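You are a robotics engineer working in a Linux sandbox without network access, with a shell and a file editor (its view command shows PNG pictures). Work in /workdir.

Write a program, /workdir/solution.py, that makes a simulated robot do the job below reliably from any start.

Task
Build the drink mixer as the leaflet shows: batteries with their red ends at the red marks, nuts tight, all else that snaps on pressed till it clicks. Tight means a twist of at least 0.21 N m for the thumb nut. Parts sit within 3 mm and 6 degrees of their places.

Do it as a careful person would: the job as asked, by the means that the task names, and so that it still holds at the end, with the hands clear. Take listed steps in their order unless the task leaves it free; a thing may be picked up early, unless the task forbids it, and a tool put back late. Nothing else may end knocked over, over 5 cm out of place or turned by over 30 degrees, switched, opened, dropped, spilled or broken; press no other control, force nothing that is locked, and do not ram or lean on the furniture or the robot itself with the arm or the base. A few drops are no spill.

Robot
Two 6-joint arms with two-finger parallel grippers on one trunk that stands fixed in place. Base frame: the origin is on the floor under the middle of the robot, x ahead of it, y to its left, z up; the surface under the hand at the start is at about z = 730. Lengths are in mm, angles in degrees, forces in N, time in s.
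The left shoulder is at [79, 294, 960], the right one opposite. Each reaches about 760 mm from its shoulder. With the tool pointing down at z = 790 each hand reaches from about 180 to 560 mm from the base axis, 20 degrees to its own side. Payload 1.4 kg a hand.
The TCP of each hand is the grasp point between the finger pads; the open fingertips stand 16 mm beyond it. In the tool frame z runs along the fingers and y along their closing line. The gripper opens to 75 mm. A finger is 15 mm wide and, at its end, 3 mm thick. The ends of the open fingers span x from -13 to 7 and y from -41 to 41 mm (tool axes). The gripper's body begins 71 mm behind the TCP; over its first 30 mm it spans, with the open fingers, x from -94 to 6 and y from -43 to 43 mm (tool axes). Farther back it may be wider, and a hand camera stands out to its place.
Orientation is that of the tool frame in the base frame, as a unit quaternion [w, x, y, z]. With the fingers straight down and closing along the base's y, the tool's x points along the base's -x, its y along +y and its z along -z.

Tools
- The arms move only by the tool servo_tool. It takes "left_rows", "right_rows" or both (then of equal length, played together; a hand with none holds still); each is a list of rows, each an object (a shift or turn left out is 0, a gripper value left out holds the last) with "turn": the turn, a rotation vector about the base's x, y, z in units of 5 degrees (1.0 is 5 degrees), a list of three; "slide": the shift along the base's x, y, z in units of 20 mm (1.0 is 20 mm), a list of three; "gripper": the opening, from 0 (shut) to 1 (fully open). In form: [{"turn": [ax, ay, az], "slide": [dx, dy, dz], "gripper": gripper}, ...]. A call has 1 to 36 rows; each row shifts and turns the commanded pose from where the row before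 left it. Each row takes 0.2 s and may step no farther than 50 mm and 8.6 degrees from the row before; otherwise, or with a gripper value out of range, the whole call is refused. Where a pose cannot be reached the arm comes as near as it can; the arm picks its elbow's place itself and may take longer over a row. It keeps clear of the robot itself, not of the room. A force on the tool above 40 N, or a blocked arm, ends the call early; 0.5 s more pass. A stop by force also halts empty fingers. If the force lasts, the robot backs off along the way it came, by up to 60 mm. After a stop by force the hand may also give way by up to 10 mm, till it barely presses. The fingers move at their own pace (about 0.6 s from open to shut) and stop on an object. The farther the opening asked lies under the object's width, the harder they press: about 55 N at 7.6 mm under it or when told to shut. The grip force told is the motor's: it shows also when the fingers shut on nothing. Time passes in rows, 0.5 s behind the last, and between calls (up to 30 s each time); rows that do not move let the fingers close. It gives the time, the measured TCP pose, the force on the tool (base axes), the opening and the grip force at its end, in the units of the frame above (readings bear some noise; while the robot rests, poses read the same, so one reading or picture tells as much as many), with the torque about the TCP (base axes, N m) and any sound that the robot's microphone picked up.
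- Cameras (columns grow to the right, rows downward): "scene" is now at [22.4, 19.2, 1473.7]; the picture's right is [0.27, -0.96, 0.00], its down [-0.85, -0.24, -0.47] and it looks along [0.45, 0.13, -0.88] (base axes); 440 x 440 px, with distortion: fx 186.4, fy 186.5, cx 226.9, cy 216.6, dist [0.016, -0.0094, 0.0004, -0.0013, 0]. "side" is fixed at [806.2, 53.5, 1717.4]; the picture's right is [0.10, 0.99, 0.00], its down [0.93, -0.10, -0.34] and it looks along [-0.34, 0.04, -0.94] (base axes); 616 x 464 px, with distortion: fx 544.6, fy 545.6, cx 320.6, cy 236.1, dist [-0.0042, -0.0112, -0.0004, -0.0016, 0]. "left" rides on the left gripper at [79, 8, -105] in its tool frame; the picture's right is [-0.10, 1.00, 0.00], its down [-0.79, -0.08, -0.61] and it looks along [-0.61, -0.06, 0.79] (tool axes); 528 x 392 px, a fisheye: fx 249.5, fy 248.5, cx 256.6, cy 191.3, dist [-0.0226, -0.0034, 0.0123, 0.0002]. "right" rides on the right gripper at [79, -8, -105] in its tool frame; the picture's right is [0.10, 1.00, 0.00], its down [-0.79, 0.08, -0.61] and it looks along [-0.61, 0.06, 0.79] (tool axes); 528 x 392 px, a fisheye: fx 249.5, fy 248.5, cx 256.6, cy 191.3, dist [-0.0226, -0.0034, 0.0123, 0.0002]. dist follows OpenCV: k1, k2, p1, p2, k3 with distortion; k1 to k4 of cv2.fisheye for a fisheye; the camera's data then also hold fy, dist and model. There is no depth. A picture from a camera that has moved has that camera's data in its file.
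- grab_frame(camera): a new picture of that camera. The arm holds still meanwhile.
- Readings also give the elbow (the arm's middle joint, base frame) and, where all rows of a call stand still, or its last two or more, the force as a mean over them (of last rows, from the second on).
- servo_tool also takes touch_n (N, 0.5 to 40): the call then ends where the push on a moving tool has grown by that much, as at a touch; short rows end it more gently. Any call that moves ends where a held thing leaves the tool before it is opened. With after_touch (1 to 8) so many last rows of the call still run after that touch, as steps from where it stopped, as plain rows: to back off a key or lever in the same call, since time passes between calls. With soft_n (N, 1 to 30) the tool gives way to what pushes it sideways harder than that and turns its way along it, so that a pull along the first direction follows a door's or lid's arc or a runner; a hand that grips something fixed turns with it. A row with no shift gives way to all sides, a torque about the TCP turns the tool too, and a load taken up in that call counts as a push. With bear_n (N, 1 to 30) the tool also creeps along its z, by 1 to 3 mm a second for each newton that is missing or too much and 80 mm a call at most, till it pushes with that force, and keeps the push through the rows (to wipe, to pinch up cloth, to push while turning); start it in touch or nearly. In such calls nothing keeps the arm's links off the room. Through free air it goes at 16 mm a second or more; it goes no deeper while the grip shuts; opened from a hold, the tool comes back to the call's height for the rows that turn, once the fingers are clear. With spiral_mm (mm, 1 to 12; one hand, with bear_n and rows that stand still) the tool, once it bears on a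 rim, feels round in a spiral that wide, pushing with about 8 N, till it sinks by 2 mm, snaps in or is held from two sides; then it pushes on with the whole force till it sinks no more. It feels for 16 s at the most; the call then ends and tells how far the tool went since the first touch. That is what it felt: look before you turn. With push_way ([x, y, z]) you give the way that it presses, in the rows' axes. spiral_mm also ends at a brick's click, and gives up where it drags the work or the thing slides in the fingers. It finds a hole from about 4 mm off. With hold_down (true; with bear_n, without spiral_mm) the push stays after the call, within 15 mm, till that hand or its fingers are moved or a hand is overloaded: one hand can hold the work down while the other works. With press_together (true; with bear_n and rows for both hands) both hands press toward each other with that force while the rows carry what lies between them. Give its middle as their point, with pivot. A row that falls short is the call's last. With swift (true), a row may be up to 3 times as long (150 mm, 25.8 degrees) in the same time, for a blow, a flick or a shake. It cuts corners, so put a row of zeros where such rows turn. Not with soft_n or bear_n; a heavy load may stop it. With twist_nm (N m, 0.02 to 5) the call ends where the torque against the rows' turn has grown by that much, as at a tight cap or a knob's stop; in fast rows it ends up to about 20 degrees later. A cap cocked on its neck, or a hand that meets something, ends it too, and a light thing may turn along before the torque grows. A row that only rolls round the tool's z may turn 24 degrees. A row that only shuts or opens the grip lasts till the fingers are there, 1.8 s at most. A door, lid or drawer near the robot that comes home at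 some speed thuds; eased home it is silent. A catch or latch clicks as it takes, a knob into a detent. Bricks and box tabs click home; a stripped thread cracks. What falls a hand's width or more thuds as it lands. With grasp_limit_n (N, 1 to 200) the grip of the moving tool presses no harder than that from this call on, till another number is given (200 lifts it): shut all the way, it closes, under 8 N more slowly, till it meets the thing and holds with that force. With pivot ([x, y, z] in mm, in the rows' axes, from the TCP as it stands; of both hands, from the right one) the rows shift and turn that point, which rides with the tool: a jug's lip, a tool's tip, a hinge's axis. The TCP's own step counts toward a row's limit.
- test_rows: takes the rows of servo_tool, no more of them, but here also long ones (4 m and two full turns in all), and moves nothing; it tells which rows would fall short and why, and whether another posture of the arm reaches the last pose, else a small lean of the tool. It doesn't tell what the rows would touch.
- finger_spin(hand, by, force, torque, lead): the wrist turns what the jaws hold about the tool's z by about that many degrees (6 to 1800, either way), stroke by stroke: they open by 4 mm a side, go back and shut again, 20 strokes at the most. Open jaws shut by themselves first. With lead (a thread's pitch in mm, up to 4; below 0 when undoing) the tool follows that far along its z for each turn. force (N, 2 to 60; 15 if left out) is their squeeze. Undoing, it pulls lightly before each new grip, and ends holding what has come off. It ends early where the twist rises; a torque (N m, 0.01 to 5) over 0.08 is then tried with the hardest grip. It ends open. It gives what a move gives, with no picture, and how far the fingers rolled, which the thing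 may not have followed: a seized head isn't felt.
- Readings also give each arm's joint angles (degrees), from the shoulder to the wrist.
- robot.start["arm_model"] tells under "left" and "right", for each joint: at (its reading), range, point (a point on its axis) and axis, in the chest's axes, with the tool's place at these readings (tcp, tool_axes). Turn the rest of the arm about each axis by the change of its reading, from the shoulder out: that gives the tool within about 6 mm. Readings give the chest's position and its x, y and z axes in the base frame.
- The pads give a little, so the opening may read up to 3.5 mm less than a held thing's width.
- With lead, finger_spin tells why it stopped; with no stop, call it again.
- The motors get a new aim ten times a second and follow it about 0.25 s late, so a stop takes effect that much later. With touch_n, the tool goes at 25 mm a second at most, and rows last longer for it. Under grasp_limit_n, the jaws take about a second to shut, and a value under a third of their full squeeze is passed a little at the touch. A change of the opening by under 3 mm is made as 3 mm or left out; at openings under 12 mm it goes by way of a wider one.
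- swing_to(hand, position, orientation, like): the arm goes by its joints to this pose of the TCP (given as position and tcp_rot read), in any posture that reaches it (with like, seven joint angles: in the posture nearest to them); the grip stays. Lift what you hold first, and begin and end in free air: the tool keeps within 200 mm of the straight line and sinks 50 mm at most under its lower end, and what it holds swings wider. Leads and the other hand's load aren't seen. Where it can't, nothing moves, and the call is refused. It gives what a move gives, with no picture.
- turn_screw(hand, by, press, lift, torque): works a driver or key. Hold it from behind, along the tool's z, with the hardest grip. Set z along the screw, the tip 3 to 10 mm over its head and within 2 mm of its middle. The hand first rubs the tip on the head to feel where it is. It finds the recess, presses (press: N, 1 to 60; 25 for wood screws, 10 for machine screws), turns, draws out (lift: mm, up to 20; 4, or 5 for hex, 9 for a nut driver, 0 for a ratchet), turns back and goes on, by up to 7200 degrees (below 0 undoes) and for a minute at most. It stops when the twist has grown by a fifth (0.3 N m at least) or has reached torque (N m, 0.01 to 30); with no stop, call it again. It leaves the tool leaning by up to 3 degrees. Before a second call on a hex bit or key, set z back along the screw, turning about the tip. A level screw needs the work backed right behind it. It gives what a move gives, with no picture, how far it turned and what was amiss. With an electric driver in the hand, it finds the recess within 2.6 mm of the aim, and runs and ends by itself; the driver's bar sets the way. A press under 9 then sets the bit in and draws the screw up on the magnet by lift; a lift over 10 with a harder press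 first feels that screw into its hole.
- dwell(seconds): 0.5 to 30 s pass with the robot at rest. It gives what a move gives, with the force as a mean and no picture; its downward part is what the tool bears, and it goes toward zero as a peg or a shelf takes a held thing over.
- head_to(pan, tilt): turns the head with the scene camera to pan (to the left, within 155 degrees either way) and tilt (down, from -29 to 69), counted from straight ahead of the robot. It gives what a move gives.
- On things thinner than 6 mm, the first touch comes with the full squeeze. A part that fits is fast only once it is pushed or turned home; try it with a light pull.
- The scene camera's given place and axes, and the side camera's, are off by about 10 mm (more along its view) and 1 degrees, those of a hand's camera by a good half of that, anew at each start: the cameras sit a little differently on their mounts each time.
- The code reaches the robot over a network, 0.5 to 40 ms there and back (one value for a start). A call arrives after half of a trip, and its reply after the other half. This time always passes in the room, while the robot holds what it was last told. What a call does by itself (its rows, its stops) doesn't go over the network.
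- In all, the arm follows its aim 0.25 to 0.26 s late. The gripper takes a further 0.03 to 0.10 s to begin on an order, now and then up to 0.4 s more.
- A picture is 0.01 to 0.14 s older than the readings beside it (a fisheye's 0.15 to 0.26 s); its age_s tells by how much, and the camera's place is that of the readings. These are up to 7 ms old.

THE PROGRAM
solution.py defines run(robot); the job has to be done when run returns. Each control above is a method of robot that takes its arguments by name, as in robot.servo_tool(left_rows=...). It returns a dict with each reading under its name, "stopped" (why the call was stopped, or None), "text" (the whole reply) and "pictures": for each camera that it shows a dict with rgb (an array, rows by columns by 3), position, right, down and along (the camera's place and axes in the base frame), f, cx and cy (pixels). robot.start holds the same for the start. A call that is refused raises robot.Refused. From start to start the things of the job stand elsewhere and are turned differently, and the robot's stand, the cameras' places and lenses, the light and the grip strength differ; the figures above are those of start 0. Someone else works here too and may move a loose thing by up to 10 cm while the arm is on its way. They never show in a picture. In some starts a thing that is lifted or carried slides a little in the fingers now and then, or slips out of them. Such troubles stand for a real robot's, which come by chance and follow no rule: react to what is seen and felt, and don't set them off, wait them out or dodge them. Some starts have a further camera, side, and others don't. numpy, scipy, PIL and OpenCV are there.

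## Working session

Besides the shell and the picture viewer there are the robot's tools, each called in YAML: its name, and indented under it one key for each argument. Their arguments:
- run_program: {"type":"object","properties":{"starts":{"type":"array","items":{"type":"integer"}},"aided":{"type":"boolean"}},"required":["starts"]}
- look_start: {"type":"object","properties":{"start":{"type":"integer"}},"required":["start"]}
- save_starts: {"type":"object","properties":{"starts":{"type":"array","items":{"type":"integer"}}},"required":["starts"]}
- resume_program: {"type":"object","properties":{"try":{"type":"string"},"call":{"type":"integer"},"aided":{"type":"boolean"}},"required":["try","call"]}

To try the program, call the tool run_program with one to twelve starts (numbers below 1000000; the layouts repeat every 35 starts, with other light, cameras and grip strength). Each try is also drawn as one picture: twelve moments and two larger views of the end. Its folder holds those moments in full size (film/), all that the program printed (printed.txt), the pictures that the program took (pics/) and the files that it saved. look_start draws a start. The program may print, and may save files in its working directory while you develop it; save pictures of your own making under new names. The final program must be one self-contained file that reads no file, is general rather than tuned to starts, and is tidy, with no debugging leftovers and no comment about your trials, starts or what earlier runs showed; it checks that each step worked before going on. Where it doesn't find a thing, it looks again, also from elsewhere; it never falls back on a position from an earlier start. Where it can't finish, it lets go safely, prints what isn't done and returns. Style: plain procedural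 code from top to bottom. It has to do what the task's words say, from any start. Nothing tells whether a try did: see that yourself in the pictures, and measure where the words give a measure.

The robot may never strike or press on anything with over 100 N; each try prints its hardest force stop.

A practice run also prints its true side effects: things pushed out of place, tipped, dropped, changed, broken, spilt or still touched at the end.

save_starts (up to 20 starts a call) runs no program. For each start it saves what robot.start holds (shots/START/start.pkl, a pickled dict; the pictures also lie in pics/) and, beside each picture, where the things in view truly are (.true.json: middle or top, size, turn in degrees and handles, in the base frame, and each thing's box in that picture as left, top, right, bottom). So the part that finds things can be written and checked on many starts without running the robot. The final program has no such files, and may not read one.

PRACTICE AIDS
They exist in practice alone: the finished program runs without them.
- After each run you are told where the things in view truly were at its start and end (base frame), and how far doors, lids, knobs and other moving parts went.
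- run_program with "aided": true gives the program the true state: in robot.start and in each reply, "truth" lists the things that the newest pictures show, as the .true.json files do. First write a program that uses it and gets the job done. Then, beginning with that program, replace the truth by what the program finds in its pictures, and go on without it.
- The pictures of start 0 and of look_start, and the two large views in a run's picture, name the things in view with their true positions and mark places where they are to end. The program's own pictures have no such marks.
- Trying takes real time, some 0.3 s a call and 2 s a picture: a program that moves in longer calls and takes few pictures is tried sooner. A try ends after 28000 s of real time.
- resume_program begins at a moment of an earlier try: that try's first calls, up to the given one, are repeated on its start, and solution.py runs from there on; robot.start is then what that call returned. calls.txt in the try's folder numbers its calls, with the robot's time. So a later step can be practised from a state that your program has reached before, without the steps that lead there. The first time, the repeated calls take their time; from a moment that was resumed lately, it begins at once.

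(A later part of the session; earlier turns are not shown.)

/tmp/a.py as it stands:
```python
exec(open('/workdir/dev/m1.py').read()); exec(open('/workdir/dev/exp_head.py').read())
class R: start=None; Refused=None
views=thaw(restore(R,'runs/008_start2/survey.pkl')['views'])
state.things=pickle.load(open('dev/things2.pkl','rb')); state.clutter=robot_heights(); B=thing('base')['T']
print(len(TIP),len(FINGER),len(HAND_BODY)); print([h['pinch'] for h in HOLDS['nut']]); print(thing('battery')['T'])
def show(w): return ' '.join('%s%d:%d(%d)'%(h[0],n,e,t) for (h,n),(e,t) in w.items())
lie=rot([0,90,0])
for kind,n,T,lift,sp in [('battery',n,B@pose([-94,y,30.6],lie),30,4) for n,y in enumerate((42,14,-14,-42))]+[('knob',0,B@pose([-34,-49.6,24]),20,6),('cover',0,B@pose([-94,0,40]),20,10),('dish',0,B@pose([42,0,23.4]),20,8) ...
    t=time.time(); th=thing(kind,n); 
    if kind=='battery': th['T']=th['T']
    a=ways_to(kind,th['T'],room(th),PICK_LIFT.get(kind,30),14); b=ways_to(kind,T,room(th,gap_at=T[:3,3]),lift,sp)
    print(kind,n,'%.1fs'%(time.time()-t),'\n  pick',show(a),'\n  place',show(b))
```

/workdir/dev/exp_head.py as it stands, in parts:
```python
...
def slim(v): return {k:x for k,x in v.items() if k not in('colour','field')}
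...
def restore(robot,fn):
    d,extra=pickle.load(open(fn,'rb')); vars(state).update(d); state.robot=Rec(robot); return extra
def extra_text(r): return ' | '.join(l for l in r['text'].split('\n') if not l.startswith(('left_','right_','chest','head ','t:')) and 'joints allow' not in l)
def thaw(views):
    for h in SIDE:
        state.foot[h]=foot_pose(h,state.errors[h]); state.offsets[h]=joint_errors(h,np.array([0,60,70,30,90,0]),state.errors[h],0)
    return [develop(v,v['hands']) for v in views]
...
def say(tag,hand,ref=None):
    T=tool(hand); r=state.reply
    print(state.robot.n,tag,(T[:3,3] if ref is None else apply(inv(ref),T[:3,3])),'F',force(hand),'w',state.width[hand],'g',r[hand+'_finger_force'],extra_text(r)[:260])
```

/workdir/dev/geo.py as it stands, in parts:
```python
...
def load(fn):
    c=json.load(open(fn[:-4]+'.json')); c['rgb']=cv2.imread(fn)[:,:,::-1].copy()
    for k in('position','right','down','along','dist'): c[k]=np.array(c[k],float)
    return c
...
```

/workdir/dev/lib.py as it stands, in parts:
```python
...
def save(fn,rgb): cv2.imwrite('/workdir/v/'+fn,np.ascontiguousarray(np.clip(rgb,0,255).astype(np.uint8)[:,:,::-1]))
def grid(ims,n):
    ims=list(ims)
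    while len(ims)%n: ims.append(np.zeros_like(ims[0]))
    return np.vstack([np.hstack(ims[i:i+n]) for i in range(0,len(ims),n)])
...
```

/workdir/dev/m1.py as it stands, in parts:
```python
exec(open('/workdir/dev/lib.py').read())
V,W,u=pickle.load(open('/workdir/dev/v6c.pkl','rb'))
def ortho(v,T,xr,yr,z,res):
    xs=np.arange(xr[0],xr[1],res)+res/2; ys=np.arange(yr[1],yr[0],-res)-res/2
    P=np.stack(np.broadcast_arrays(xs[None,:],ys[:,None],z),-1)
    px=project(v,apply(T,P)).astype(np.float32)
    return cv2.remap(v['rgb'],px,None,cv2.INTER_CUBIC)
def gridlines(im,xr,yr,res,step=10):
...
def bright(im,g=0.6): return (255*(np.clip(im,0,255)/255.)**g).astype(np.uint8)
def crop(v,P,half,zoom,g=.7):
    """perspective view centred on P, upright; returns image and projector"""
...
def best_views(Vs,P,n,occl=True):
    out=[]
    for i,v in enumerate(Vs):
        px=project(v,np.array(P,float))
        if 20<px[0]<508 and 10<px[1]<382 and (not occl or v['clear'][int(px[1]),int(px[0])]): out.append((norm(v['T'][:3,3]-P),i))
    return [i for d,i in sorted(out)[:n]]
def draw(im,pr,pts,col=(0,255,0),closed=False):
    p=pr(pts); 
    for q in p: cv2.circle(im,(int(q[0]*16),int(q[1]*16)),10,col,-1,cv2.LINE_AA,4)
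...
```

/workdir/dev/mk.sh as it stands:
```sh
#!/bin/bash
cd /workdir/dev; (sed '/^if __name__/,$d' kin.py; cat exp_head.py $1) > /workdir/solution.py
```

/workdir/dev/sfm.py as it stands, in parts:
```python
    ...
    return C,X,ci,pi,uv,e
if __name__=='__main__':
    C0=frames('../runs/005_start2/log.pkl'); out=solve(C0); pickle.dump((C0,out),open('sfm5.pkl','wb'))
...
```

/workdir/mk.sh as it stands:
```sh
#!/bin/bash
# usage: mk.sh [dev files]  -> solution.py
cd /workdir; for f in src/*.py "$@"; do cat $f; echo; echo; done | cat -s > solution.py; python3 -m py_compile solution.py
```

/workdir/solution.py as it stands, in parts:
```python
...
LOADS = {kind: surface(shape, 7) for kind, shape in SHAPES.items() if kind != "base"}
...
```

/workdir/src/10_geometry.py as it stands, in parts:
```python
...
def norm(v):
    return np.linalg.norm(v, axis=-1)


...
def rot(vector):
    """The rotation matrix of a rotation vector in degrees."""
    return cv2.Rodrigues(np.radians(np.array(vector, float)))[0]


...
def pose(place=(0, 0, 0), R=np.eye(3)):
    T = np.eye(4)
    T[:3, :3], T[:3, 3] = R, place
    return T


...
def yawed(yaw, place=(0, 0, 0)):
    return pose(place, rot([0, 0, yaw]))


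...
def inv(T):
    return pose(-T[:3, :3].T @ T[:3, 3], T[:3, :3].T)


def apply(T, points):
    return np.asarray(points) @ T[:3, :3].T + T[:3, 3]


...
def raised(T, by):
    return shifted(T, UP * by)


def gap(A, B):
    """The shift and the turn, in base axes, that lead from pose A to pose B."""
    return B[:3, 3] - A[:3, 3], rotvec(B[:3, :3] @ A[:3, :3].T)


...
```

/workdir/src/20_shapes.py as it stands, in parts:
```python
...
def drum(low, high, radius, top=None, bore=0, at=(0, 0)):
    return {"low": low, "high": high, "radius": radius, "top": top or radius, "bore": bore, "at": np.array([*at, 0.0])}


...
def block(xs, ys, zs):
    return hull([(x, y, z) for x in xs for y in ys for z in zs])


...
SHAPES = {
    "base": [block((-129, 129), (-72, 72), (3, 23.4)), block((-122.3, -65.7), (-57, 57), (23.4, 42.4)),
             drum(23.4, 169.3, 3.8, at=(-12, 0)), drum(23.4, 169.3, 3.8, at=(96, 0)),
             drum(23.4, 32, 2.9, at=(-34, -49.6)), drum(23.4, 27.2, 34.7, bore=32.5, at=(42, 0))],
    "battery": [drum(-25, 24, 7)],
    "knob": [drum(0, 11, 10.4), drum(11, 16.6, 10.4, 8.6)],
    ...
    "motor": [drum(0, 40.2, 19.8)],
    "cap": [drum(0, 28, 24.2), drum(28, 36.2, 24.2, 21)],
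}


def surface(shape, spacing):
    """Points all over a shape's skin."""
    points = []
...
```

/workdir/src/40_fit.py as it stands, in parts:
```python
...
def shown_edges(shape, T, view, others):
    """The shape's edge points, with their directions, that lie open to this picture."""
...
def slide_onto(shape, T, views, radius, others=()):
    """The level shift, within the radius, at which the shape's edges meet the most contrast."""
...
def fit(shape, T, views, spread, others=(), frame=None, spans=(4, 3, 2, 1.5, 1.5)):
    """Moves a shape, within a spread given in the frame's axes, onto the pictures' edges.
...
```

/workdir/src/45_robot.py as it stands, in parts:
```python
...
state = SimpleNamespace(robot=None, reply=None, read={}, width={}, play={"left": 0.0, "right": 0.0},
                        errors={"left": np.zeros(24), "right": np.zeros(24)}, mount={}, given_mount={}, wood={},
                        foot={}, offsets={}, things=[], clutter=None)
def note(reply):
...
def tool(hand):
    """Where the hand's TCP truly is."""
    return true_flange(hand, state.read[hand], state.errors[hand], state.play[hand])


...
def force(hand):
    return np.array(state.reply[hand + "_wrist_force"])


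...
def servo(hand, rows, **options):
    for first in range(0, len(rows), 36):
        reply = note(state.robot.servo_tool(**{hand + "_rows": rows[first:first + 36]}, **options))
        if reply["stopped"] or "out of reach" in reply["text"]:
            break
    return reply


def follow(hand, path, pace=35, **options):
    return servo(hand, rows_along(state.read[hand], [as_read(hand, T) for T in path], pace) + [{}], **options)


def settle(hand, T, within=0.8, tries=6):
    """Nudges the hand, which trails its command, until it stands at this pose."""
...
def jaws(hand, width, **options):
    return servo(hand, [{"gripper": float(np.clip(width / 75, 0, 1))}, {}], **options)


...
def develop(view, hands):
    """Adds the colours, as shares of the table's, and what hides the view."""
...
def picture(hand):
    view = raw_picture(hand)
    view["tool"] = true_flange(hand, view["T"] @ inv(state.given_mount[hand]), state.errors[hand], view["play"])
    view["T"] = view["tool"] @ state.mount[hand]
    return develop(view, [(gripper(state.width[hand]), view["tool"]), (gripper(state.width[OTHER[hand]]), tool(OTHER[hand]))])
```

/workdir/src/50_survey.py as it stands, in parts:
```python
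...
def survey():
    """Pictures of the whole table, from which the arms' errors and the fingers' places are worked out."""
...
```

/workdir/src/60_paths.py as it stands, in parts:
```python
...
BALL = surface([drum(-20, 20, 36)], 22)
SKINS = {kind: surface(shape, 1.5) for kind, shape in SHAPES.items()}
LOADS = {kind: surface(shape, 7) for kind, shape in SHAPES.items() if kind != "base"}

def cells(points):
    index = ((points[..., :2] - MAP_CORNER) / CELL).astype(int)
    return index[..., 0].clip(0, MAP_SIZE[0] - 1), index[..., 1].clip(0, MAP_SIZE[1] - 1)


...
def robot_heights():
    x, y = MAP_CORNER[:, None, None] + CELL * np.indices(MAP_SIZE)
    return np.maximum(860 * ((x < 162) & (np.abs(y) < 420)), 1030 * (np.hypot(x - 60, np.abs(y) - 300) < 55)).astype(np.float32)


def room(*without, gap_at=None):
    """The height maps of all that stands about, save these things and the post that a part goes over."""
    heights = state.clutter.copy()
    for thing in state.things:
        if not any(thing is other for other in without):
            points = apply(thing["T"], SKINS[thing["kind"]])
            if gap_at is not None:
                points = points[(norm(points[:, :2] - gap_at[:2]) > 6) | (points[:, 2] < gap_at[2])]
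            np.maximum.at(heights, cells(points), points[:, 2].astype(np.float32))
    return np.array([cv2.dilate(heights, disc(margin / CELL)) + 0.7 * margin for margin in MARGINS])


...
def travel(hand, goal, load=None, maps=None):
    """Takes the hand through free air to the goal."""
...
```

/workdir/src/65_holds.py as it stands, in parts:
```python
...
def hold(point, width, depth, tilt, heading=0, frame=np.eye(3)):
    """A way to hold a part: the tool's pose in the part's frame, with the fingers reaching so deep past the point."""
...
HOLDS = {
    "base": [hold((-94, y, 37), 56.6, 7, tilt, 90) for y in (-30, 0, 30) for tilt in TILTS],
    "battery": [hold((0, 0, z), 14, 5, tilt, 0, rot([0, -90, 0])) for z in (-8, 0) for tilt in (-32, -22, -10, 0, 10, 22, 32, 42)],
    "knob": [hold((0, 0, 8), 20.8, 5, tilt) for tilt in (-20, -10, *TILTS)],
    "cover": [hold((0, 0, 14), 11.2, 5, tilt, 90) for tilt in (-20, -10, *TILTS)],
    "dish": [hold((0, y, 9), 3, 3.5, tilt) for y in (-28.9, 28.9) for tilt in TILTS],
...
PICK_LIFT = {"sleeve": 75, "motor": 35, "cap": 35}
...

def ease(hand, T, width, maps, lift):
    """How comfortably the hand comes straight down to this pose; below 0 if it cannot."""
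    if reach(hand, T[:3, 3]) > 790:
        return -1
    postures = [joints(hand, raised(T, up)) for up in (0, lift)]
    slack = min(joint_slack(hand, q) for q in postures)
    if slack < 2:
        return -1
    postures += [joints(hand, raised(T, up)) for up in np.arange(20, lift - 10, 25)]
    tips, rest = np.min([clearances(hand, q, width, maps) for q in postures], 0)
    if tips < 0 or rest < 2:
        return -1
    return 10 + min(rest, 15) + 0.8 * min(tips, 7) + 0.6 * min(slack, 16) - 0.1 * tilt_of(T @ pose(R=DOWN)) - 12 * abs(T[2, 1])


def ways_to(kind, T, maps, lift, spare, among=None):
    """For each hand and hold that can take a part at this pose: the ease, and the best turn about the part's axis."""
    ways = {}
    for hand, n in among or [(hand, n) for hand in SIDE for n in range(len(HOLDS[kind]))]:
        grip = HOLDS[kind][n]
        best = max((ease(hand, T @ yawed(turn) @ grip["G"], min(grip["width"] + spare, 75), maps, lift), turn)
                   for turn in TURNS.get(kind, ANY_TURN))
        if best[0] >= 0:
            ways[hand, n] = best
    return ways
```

View /workdir/v/a.png

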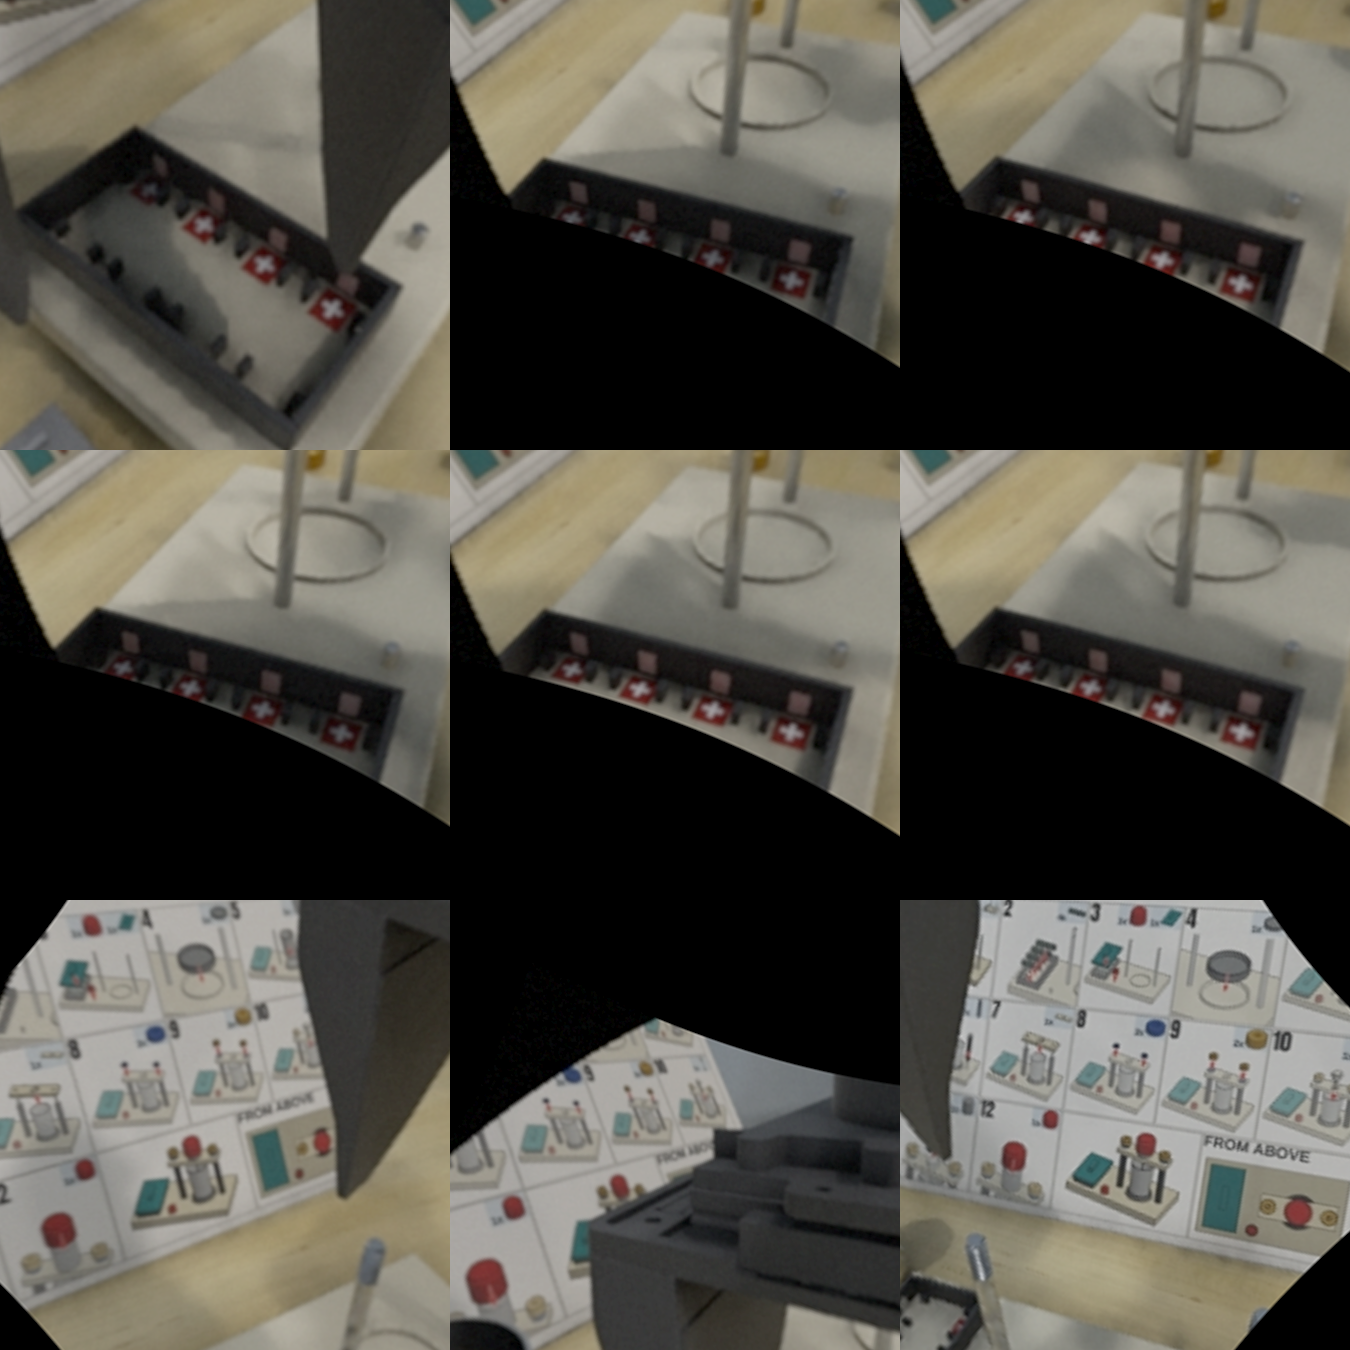

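```bash
cd /workdir && python3 - <<'E'
import re
p='src/20_shapes.py'; s=open(p).read()
s=s.replace('''    "cap": [drum(0, 28, 24.2), drum(28, 36.2, 24.2, 21)],
}
''','''    "cap": [drum(0, 28, 24.2), drum(28, 36.2, 24.2, 21)],
}
BOX_WALLS = [block(xs, ys, (23.4, 42.4)) for xs, ys in (((-122.3, -120.3), (-57, 57)), ((-67.7, -65.7), (-57, 57)),
                                                       ((-122.3, -65.7), (-57, -55)), ((-122.3, -65.7), (55, 57)))]
SOLIDS = dict(SHAPES, base=SHAPES["base"][:1] + BOX_WALLS + SHAPES["base"][2:])
''')
open(p,'w').write(s)
p='src/60_paths.py'; s=open(p).read()
s=s.replace("for kind, shape in SHAPES.items()}\nLOADS","for kind, shape in SOLIDS.items()}\nLOADS")
s=s.replace('''def room(*without, gap_at=None):
    """The height maps of all that stands about, save these things and the post that a part goes over."""
    heights = state.clutter.copy()
    for thing in state.things:
        if not any(thing is other for other in without):
            points = apply(thing["T"], SKINS[thing["kind"]])
            if gap_at is not None:
                points = points[(norm(points[:, :2] - gap_at[:2]) > 6) | (points[:, 2] < gap_at[2])]
            np.maximum.at(heights, cells(points), points[:, 2].astype(np.float32))
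''','''def all_but(*without):
    return [thing for thing in state.things if not any(thing is other for other in without)]


def room(*without):
    """The height maps of all that stands about, save these things."""
    heights = state.clutter.copy()
    for thing in all_but(*without):
        points = apply(thing["T"], SKINS[thing["kind"]])
        np.maximum.at(heights, cells(points), points[:, 2].astype(np.float32))
''')
open(p,'w').write(s)
p='src/65_holds.py'; s=open(p).read()
s=s.replace('''[hold((0, 0, z), 14, 5, tilt, 0, rot([0, -90, 0])) for z in (-8, 0) for tilt in (-32, -22, -10, 0, 10, 22, 32, 42)],''',
'''[hold((0, 0, -3), 14, 4, tilt, heading, rot([0, -90, 0])) for heading in (0, 180) for tilt in (-32, -22, 0, 22, 32, 42)],''')
open(p,'w').write(s)
E
sed -i 's/,gap_at=T\[:3,3\]//' /tmp/a.py; python3 /tmp/a.py
```

```text
115 366 558
[array([-2.4,  0. , 11. ]), array([-1.4,  0. , 12.2]), array([-0.7,  0. , 13.1]), array([ 0.7,  0. , 13.2]), array([ 1.6,  0. , 12.9]), array([ 2.3,  0. , 12.6]), array([ 2.6,  0. , 12.3])]
[[ -0.    0.8  -0.6 239.5]
 [ -0.   -0.6  -0.8 231.9]
 [ -1.   -0.    0.  736.6]
 [  0.    0.    0.    1. ]]
battery 0 0.3s 
  pick l3:23(0) l6:36(0) l7:37(0) 
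  place 
battery 1 0.4s 
  pick l0:36(0) l1:32(0) r0:34(10) r1:32(0) 
  place l3:27(0) l4:24(0) l5:20(0)
battery 2 0.4s 
  pick l0:36(0) l1:37(0) l2:29(10) l8:29(10) l9:35(0) l10:31(0) r0:30(0) r1:37(0) r2:29(10) 
  place l3:27(0) l4:24(0) l5:20(0) r9:25(10) r10:24(10)
battery 3 0.3s 
  pick l0:32(0) l1:38(0) l2:40(0) l3:36(0) l4:31(0) l6:36(0) l7:37(0) l8:40(0) l9:38(0) l10:29(0) l11:22(0) r9:38(0) r10:29(0) r11:23(0) 
  place 
knob 0 0.5s 
  pick l0:38(225) l1:39(240) l2:40(240) l3:39(45) l4:38(30) l5:37(30) l6:36(255) l7:35(255) l8:27(285) r0:38(75) r1:39(300) r2:40(60) r3:39(60) r4:38(60) r5:37(60) r6:36(60) r7:36(60) r8:30(90) 
  place l0:35(300) l1:36(315) l2:32(300) l3:25(150) l4:24(345) l5:23(345) l6:29(75) l7:28(75) l8:33(105) r0:22(240) r1:23(210) r2:32(210) r3:28(210) r4:24(150) r5:23(150) r6:29(75) r7:28(75) r8:33(105)
cover 0 0.1s 
  pick l0:38(0) l1:39(0) l2:40(0) l3:39(0) l4:38(0) l5:37(0) l6:36(0) l7:35(0) l8:35(0) 
  place l2:39(0) l3:39(0) l4:38(0) l5:37(0) l6:36(0) l7:36(0) l8:35(0) r5:33(0) r6:36(0) r7:36(0) r8:35(0)
dish 0 0.6s 
  pick l0:38(105) l1:30(45) l2:38(270) l3:37(285) l4:36(285) l5:36(285) l6:35(285) l7:40(90) l8:39(330) l9:38(300) l10:37(285) l11:36(285) l12:36(285) l13:35(285) 
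  place l0:19(300) l4:20(30) l5:25(45) l6:29(45) l13:24(120) r4:20(30) r5:25(45) r6:29(45) r12:17(135) r13:24(120)
beaker 0 0.4s 
  pick l0:40(240) l1:38(345) l2:38(270) l3:37(270) l4:36(270) l5:35(270) l6:35(270) l7:34(270) l8:33(270) l9:32(0) r7:34(45) r8:28(15) r9:26(0) 
  place l3:26(15) l4:23(0) l5:23(90) l6:22(90) l7:23(90) l8:25(90) l9:27(90) r0:29(0) r2:38(180) r3:29(180) r4:23(165) r5:23(90) r6:22(90) r7:23(90) r8:25(90) r9:27(90)
sleeve 0 1.2s 
  pick r0:32(270) r1:34(0) r2:38(0) r3:37(30) r4:36(30) r5:35(45) r6:35(60) r7:34(60) r8:33(60) r9:35(285) r10:39(15) r11:38(90) r12:37(75) r13:36(75) r14:35(75) r15:35(75) r16:34(60) r17:33(60) 
  place l3:24(45) l4:28(75) l5:28(75) l6:27(75) l7:26(75) l8:25(75) l12:22(45) l13:28(75) l14:28(75) l15:27(75) l16:26(75) l17:25(75) r3:19(120) r4:28(90) r5:28(75) r6:27(75) r7:26(75) r8:25(75) r13:28(105) r14:28(90) r15:27(75) r16:26(75) r17:25(75)
```

```bash
cd /workdir && python3 - <<'E'
p='src/65_holds.py'; s=open(p).read()
s=s.replace('''def ease(hand, T, width, maps, lift):
    """How comfortably the hand comes straight down to this pose; below 0 if it cannot."""''','''def ease(hand, T, width, maps, lift, seat):
    """How comfortably the hand comes straight down to this pose; below 0 if it cannot. A seat has room for the fingertips."""''')
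s=s.replace("    if tips < 0 or rest < 2:","    if (tips < 0 and not seat) or rest < 2:")
s=s.replace("def ways_to(kind, T, maps, lift, spare, among=None):","def ways_to(kind, T, maps, lift, spare, among=None, seat=False):")
s=s.replace("min(grip[\"width\"] + spare, 75), maps, lift), turn)","min(grip[\"width\"] + spare, 75), maps, lift, seat), turn)")
open(p,'w').write(s)
E
cat > dev/p1.py <<'E'
def solids(*without):
    return [(SOLIDS[t["kind"]], t["T"]) for t in all_but(*without)]
def truth_rel(kind):
    tr=getattr(state,'truth',{})
    return tr
def refit(th, views, radius=0):
    shape, others = SHAPES[th["kind"]], solids(th)
    T = slide_onto(shape, th["T"], views, radius, others) if radius else th["T"]
    T, match = fit(shape, T, views, [3,3,1,.3,.3,4], others, pose(T[:3,3]))
    print('  fit',th['kind'],*gap(th['T'],T),'m %.2f'%match)
    th["T"]=T; return match
def refit_base(views, *without):
    b=thing('base'); T,match=fit(SHAPES['base'],b['T'],views,[3,3,1,.5,.5,2],solids(b))
    print('  base',*gap(b['T'],T),'m %.2f'%match)
    for t in state.things:
        if t.get('on'): t['T']=T@inv(b['T'])@t['T']
    b['T']=T; return T
def snap(hand,tag):
    v=picture(hand); SHOTS.append((tag,slim(v),[dict(t) for t in state.things])); return v
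SHOTS=[]
def in_hand(th,view,grip):
    T=view['tool']@inv(th['G'])
    frame=view['tool']@pose(grip['pinch'])
    T2,m=fit(SHAPES[th['kind']],T,[view],[1,.5,1,.7,2,.7],solids(th),frame)
    print('  in hand',*gap(T,T2),'m %.2f'%m); th['G']=inv(T2)@view['tool']; th['T']=T2
def pick(hand,th,n,turn):
    kind=th['kind']; grip=HOLDS[kind][n]; G=yawed(turn)@grip['G']; lift=PICK_LIFT.get(kind,30)
    jaws(hand,grip['width']+14)
    travel(hand,raised(th['T']@G,70)); views=[snap(hand,'above')]; refit(th,views,6)
    follow(hand,[raised(th['T']@G,22)],20); settle(hand,raised(th['T']@G,22),1.5); views.append(snap(hand,'near')); refit(th,views)
    follow(hand,[raised(th['T']@G,2)],10); settle(hand,th['T']@G); views.append(snap(hand,'at')); refit(th,views)
    before=tool(hand); print('  off',*gap(before,th['T']@G))
    jaws(hand,0); say('shut',hand)
    after=tool(hand); print('  moved',*gap(before,after))
    H=inv(after)@th['T']@yawed(turn); p=apply(H,apply(grip['G'],grip['pinch'])); H[1,3]-=p[1]; th['G']=inv(H)
    follow(hand,[raised(after,lift+15)],15); say('lifted',hand); in_hand(th,snap(hand,'held'),grip)
def carry(hand,th,n,seat,turn,entry):
    grip=HOLDS[th['kind']][n]
    goal=lambda up: raised(thing('base')['T']@seat@yawed(turn)@th['G'],up)
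    travel(hand,goal(entry+30),apply(inv(th['G']),LOADS[th['kind']]),room(th))
    v=snap(hand,'over'); th['T']=v['tool']@inv(th['G']); views=[v]; refit_base(views); in_hand(th,v,grip)
    follow(hand,[goal(entry+6)],12); settle(hand,goal(entry+4),1.2)
    v=snap(hand,'close'); th['T']=v['tool']@inv(th['G']); views.append(v); refit_base(views); in_hand(th,v,grip)
    settle(hand,goal(entry+2),.6); print('  off',*gap(tool(hand),goal(entry+2)))
    return goal
def part_at(tag,hand,th):
    T=inv(thing('base')['T'])@tool(hand)@inv(th['G']); r=state.reply
    print(state.robot.n,tag,T[:3,3],'ax',T[:3,2]*57,'F',force(hand),'w',state.width[hand],extra_text(r)[:300])
def choose(th,seat,entry,spare):
    kind=th['kind']; maps=room(th)
    a=ways_to(kind,th['T'],maps,PICK_LIFT.get(kind,30)+15,14); b=ways_to(kind,thing('base')['T']@seat,maps,entry+15,spare,list(a),True)
    if not b: print('no way',kind,len(a)); return None
    k=max(b,key=lambda k:min(a[k][0],b[k][0])+.2*(a[k][0]+b[k][0])); print(kind,k,'tilt',HOLDS[kind][k[1]]['tilt'],a[k],b[k]); return *k,a[k][1],b[k][1]
def dump(): pickle.dump(SHOTS,open('shots.pkl','wb'))
LIE=rot([0,90,0])
E
cat > dev/e6.py <<'E'
def run(robot):
    views=thaw(restore(robot,'/workdir/runs/008_start2/survey.pkl')['views']); note(robot.start)
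    state.things=pickle.load(open('/workdir/dev/things2.pkl','rb')); state.clutter=robot_heights()
    try:
        for n,y in((2,-14),(3,-42)):
            th=thing('battery',n); seat=pose([-94,y,30.4],LIE)
            hand,k,t1,t2=choose(th,seat,19,4)
            pick(hand,th,k,t1); goal=carry(hand,th,k,seat,t2,19)
            for up in (14,9,5,2,0):
                follow(hand,[goal(up)],5); part_at('down%d'%up,hand,th)
            snap(hand,'down')
            for f in (5,12,20):
                servo(hand,[{}]*6,bear_n=f,push_way=[0,0,-1]); part_at('bear%d'%f,hand,th)
            snap(hand,'pressed')
            servo(hand,[{}]*4); part_at('still',hand,th)
            servo(hand,[{}]*4,soft_n=1); part_at('soft',hand,th)
            th['T']=tool(hand)@inv(th['G']); th['on']=True
            jaws(hand,17); part_at('open',hand,th)
            follow(hand,[raised(tool(hand),45)],10); refit(th,[snap(hand,'after')]); print((inv(thing('base')['T'])@th['T'])[:3,2:].T)
    finally: dump()
E
./mk.sh dev/exp_head.py dev/p1.py dev/e6.py
```

```text
(no output)
```

resume_program:
  try: "008_start2"
  call: 54

```text
start 2: the program crashed; ended at 129 s after 47 calls; force stops 0; side effects: mx cell2 is still touched; mx base is still touched; picture: runs/010_start2/film.png
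truly, at the start (base frame, mm): mixer base middle [496.0, -7.0, 815.0], turned -86.0 degrees; drip dish middle [569.0, 269.0, 736.0], turned 79.0 degrees; steel beaker middle [557.0, 173.0, 775.0], turned -90.0 degrees; motor bridge middle [263.0, -169.0, 736.0], turned -170.0 degrees; post sleeve middle [425.0, -347.0, 795.0], turned -90.0 degrees; buffer ring middle [336.0, 77.0, 734.0], turned 124.0 degrees; post sleeve middle [475.0, -347.0, 795.0], turned -90.0 degrees; buffer ring middle [382.0, -53.0, 734.0], turned 85.0 degrees; whisk middle [394.0, -194.0, 786.0], turned -14.0 degrees; mixer battery middle [247.0, 225.0, 737.0], turned -126.0 degrees; mixer battery middle [214.0, 32.0, 737.0], turned 16.0 degrees; mixer battery middle [271.0, -33.0, 737.0], turned 19.0 degrees; mixer battery middle [297.0, 139.0, 737.0], turned -133.0 degrees; thumb nut middle [309.0, -357.0, 737.0], turned -34.0 degrees; thumb nut middle [558.0, -204.0, 737.0], turned -5.0 degrees; battery cover middle [424.0, 290.0, 740.0], turned -93.0 degrees
truly, at the end (base frame, mm): mixer base middle [496.0, -7.0, 815.0], turned -86.0 degrees; drip dish middle [569.0, 269.0, 736.0], turned 79.0 degrees; steel beaker middle [557.0, 173.0, 775.0], turned -90.0 degrees; motor bridge middle [263.0, -169.0, 736.0], turned -170.0 degrees; post sleeve middle [425.0, -347.0, 795.0], turned -90.0 degrees; buffer ring middle [336.0, 77.0, 734.0], turned 124.0 degrees; post sleeve middle [475.0, -347.0, 795.0], turned -90.0 degrees; buffer ring middle [382.0, -53.0, 734.0], turned 85.0 degrees; whisk middle [394.0, -194.0, 786.0], turned -14.0 degrees; mixer battery middle [247.0, 225.0, 737.0], turned -126.0 degrees; mixer battery middle [214.0, 32.0, 737.0], turned 16.0 degrees; mixer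 battery middle [477.0, 78.0, 765.0], turned -86.0 degrees; mixer battery middle [297.0, 139.0, 737.0], turned -133.0 degrees; thumb nut middle [309.0, -357.0, 737.0], turned -34.0 degrees; thumb nut middle [558.0, -204.0, 737.0], turned -5.0 degrees; battery cover middle [424.0, 290.0, 740.0], turned -93.0 degrees
battery ('left', 2) tilt 0 (np.float64(29.116177370568337), 10) (np.float64(11.831308961004725), 30)
  fit battery [ 0.6  1.  -0.3] [-0.   0.   0.3] m 0.47
  fit battery [-0.4  0.2 -1.1] [-0.   0.1 -0.6] m 0.37
  fit battery [ 0.2  0.7 -1.8] [-0.   0.1 -0.1] m 0.37
  off [ 0.5  1.3 -2.8] [0.1 0.2 0. ]
15 shut [266.  -28.9 747.4] F [-0.8  0.4  2.1] w 12.9 g 50.9 
  moved [ 0.   0.4 -1.3] [0.2 0.  0. ]
16 lifted [261.3 -23.2 781.1] F [-1.1  0.3 -1.5] w 12.9 g 51.7 
  in hand [-0.5 -0.  -0.4] [-0.   0.1 -0.1] m 0.48
  base [-1.8  0.1  0.1] [-0.  -0.4  0.2] m 0.43
  in hand [0.  0.1 0.1] [0.4 0.  0. ] m 0.44
  base [ 0.3 -0.1 -0.1] [-0.1 -0.4  0.1] m 0.41
  in hand [-0.2  0.3  0.1] [ 0.3  0.  -0. ] m 0.56
  off [0.4 0.5 0.4] [ 0.1 -0.1  0.2]
32 down14 [-92.7 -12.1  47.9] ax [57.   0.   0.1] F [0.2 0.9 0.3] w 12.9 
33 down9 [-92.4 -11.7  39.3] ax [57.   0.   0.2] F [-0.2 -1.3  0.3] w 12.9 
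34 down5 [-92.2 -13.3  36.1] ax [57.  -0.2  0.5] F [ 0.2 -0.4  0.2] w 12.9 
35 down2 [-91.9 -12.5  34.9] ax [57.  -0.   0.5] F [ 0.1 -0.3  2.1] w 12.9 
36 down0 [-92.  -12.2  33.9] ax [57.   0.   0.5] F [0.4 0.4 3.5] w 12.9 
38 bear5 [-93.  -11.1  32.6] ax [57.   0.3  0.1] F [-3.4 -0.5  6. ] w 12.9 
39 bear12 [-93.2 -11.   30. ] ax [57.   0.4 -0.6] F [-5.7  0.6 13.3] w 12.9 
40 bear20 [-93.  -10.8  28.7] ax [57.   0.6 -1.8] F [-12.7   2.4  17.8] w 12.9 
42 still [-93.  -10.8  28.7] ax [57.   0.6 -1.8] F [-11.2   1.9  17.8] w 12.9 
43 soft [-93.  -10.8  28.7] ax [57.   0.6 -1.8] F [-11.    2.3  17.7] w 12.9 
44 open [-92.7  -8.9  29.8] ax [57.   0.5 -2. ] F [-9.9  1.3 16.9] w 16.6 
  fit battery [-0.2  0.5 -0.1] [-0.  -0.   2.3] m 0.21
[[  1.    0.1  -0. ]
 [-93.6 -11.   28.7]]
battery ('right', 9) tilt 22 (np.float64(38.00406545037451), 0) (np.float64(23.48424876512343), 0)
Traceback (most recent call last):
  File "solution.py", line 892, in run
    pick(hand,th,k,t1); goal=carry(hand,th,k,seat,t2,19)
    ~~~~^^^^^^^^^^^^^^
  File "solution.py", line 857, in pick
    travel(hand,raised(th['T']@G,70)); views=[snap(hand,'above')]; refit(th,views,6)
    ~~~~~~^^^^^^^^^^^^^^^^^^^^^^^^^^^
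  File "solution.py", line 729, in travel
    raise Trouble("no clear way")
<run_path>.Trouble: no clear way
```

```bash
cd /workdir && cat > dev/sv.py <<'E'
# usage: sv.py run kind first last [half] : crops of the shots around the TCP
import sys
exec(open('/workdir/dev/lib.py').read())
src=open('/workdir/dev/m1.py').read().split('\n',2)[2]; exec(src)
def sheet(run,sel=None,half=45,size=330,n=4,out='a.png',dots=True):
    S=pickle.load(open('/workdir/runs/%s/shots.pkl'%run,'rb')); ims=[]
    for i,(tag,v,things) in enumerate(S):
        if sel is not None and i not in sel: continue
        v=dict(v); state.wood={v['hand']:np.ones(3,np.float32)}; develop(v,v['hands'])
        P=v.get('aim',apply(v['tool'],[0,0,18])); im,pr=crop(v,P,half,size/2/half,.65); im=cv2.resize(im,(size,size))
        if dots:
          for t in things:
            if norm(t['T'][:3,3]-P)<260:
                pts,_=shown_edges(SHAPES[t['kind']],t['T'],v,[(SOLIDS[o['kind']],o['T']) for o in things if o is not t and norm(o['T'][:3,3]-P)<260]+v['hands'])
                if len(pts): draw(im,pr,pts)
        cv2.putText(im,'%d %s'%(i,tag),(3,14),0,.5,(255,255,0),1); ims.append(im)
    save(out,grid(ims,n)); print(len(S),[s[0] for s in S])
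if __name__=='__main__':
    a=sys.argv; sheet(a[1],eval(a[2]) if len(a)>2 else None,*map(int,a[3:]))
E
python3 dev/sv.py 010_start2
```

```text
9 ['above', 'near', 'at', 'held', 'over', 'close', 'down', 'pressed', 'after']
```

View /workdir/v/a.png

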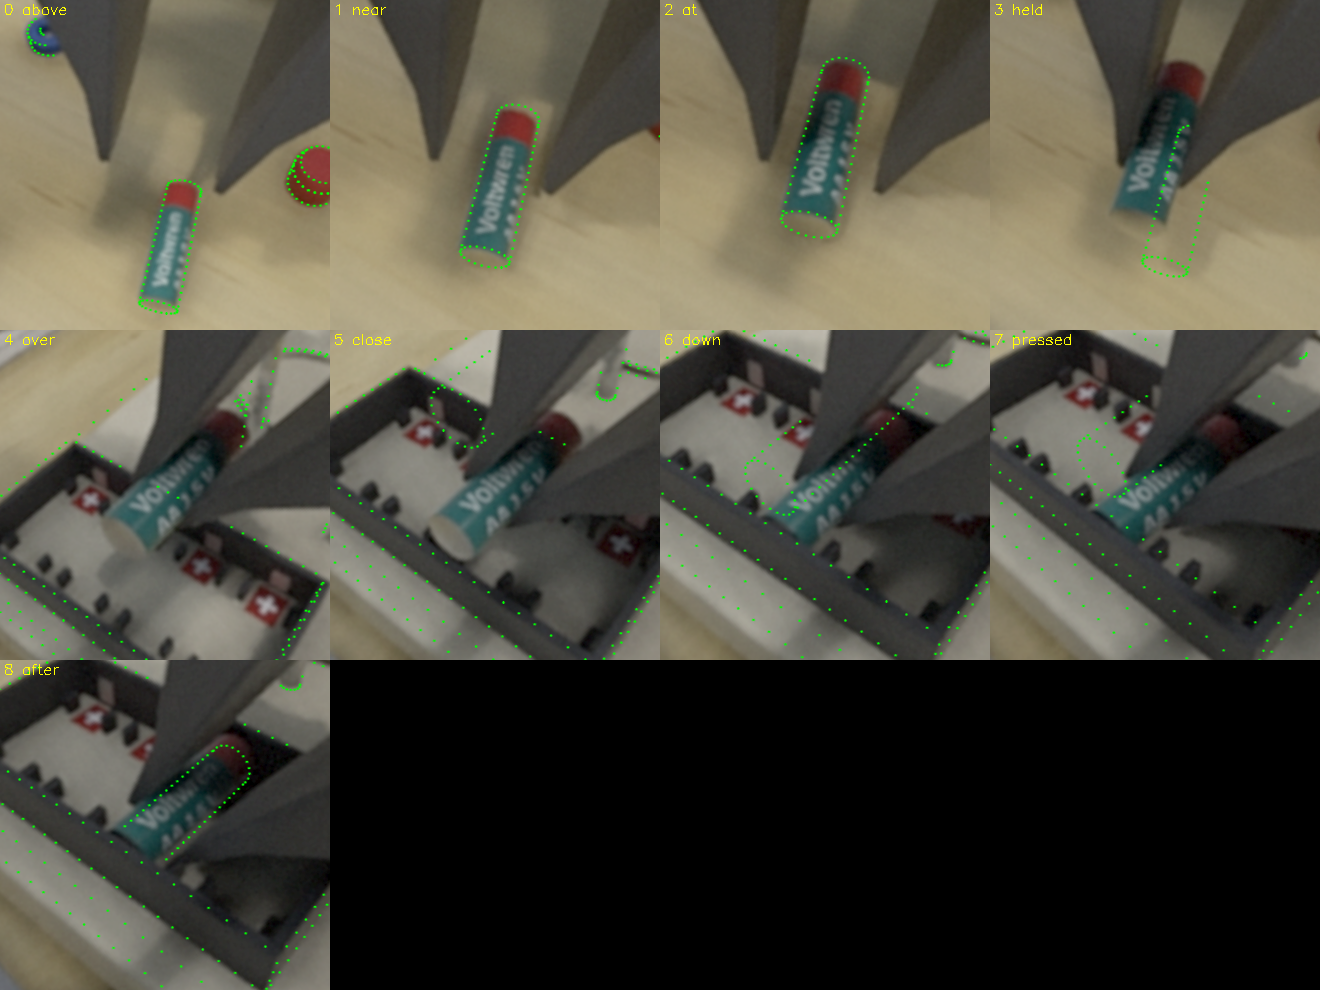

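```bash
cd /workdir && cat > /tmp/b.py <<'E'
exec(open('/workdir/dev/m1.py').read())
S=pickle.load(open('runs/010_start2/shots.pkl','rb'))
v=S[4][1]; B=S[5][2][0]['T']; v5=S[5][1]
things=pickle.load(open('dev/things2.pkl','rb')); B0=things[0]['T']
ims=[]
# end wall (X=-67.7) as a plane: axes Y,Z
W=pose([-67.7,0,0],np.array([[0,0,-1],[-1,0,0],[0,1,0]],float))
for vv in (v,v5):
    ims.append(gridlines(bright(ortho(vv,B@W,(-65,65),(15,50),0,.1)),(-65,65),(15,50),.1,5))
P=apply(B0,[-80,0,40]); ids=best_views(V,P,3)
for i in ids[:2]: ims.append(gridlines(bright(ortho(V[i],B0@W,(-65,65),(15,50),0,.1)),(-65,65),(15,50),.1,5))
save('a.png',np.vstack(ims))
ims=[]
ids=best_views(V,apply(B0,[0,0,23]),8)
for i in ids: ims.append(gridlines(bright(ortho(V[i],B0,(-150,150),(-85,85),23.4,.45)),(-150,150),(-85,85),.45,20))
save('b.png',grid(ims,2))
E
python3 /tmp/b.py
```

```text
(no output)
```

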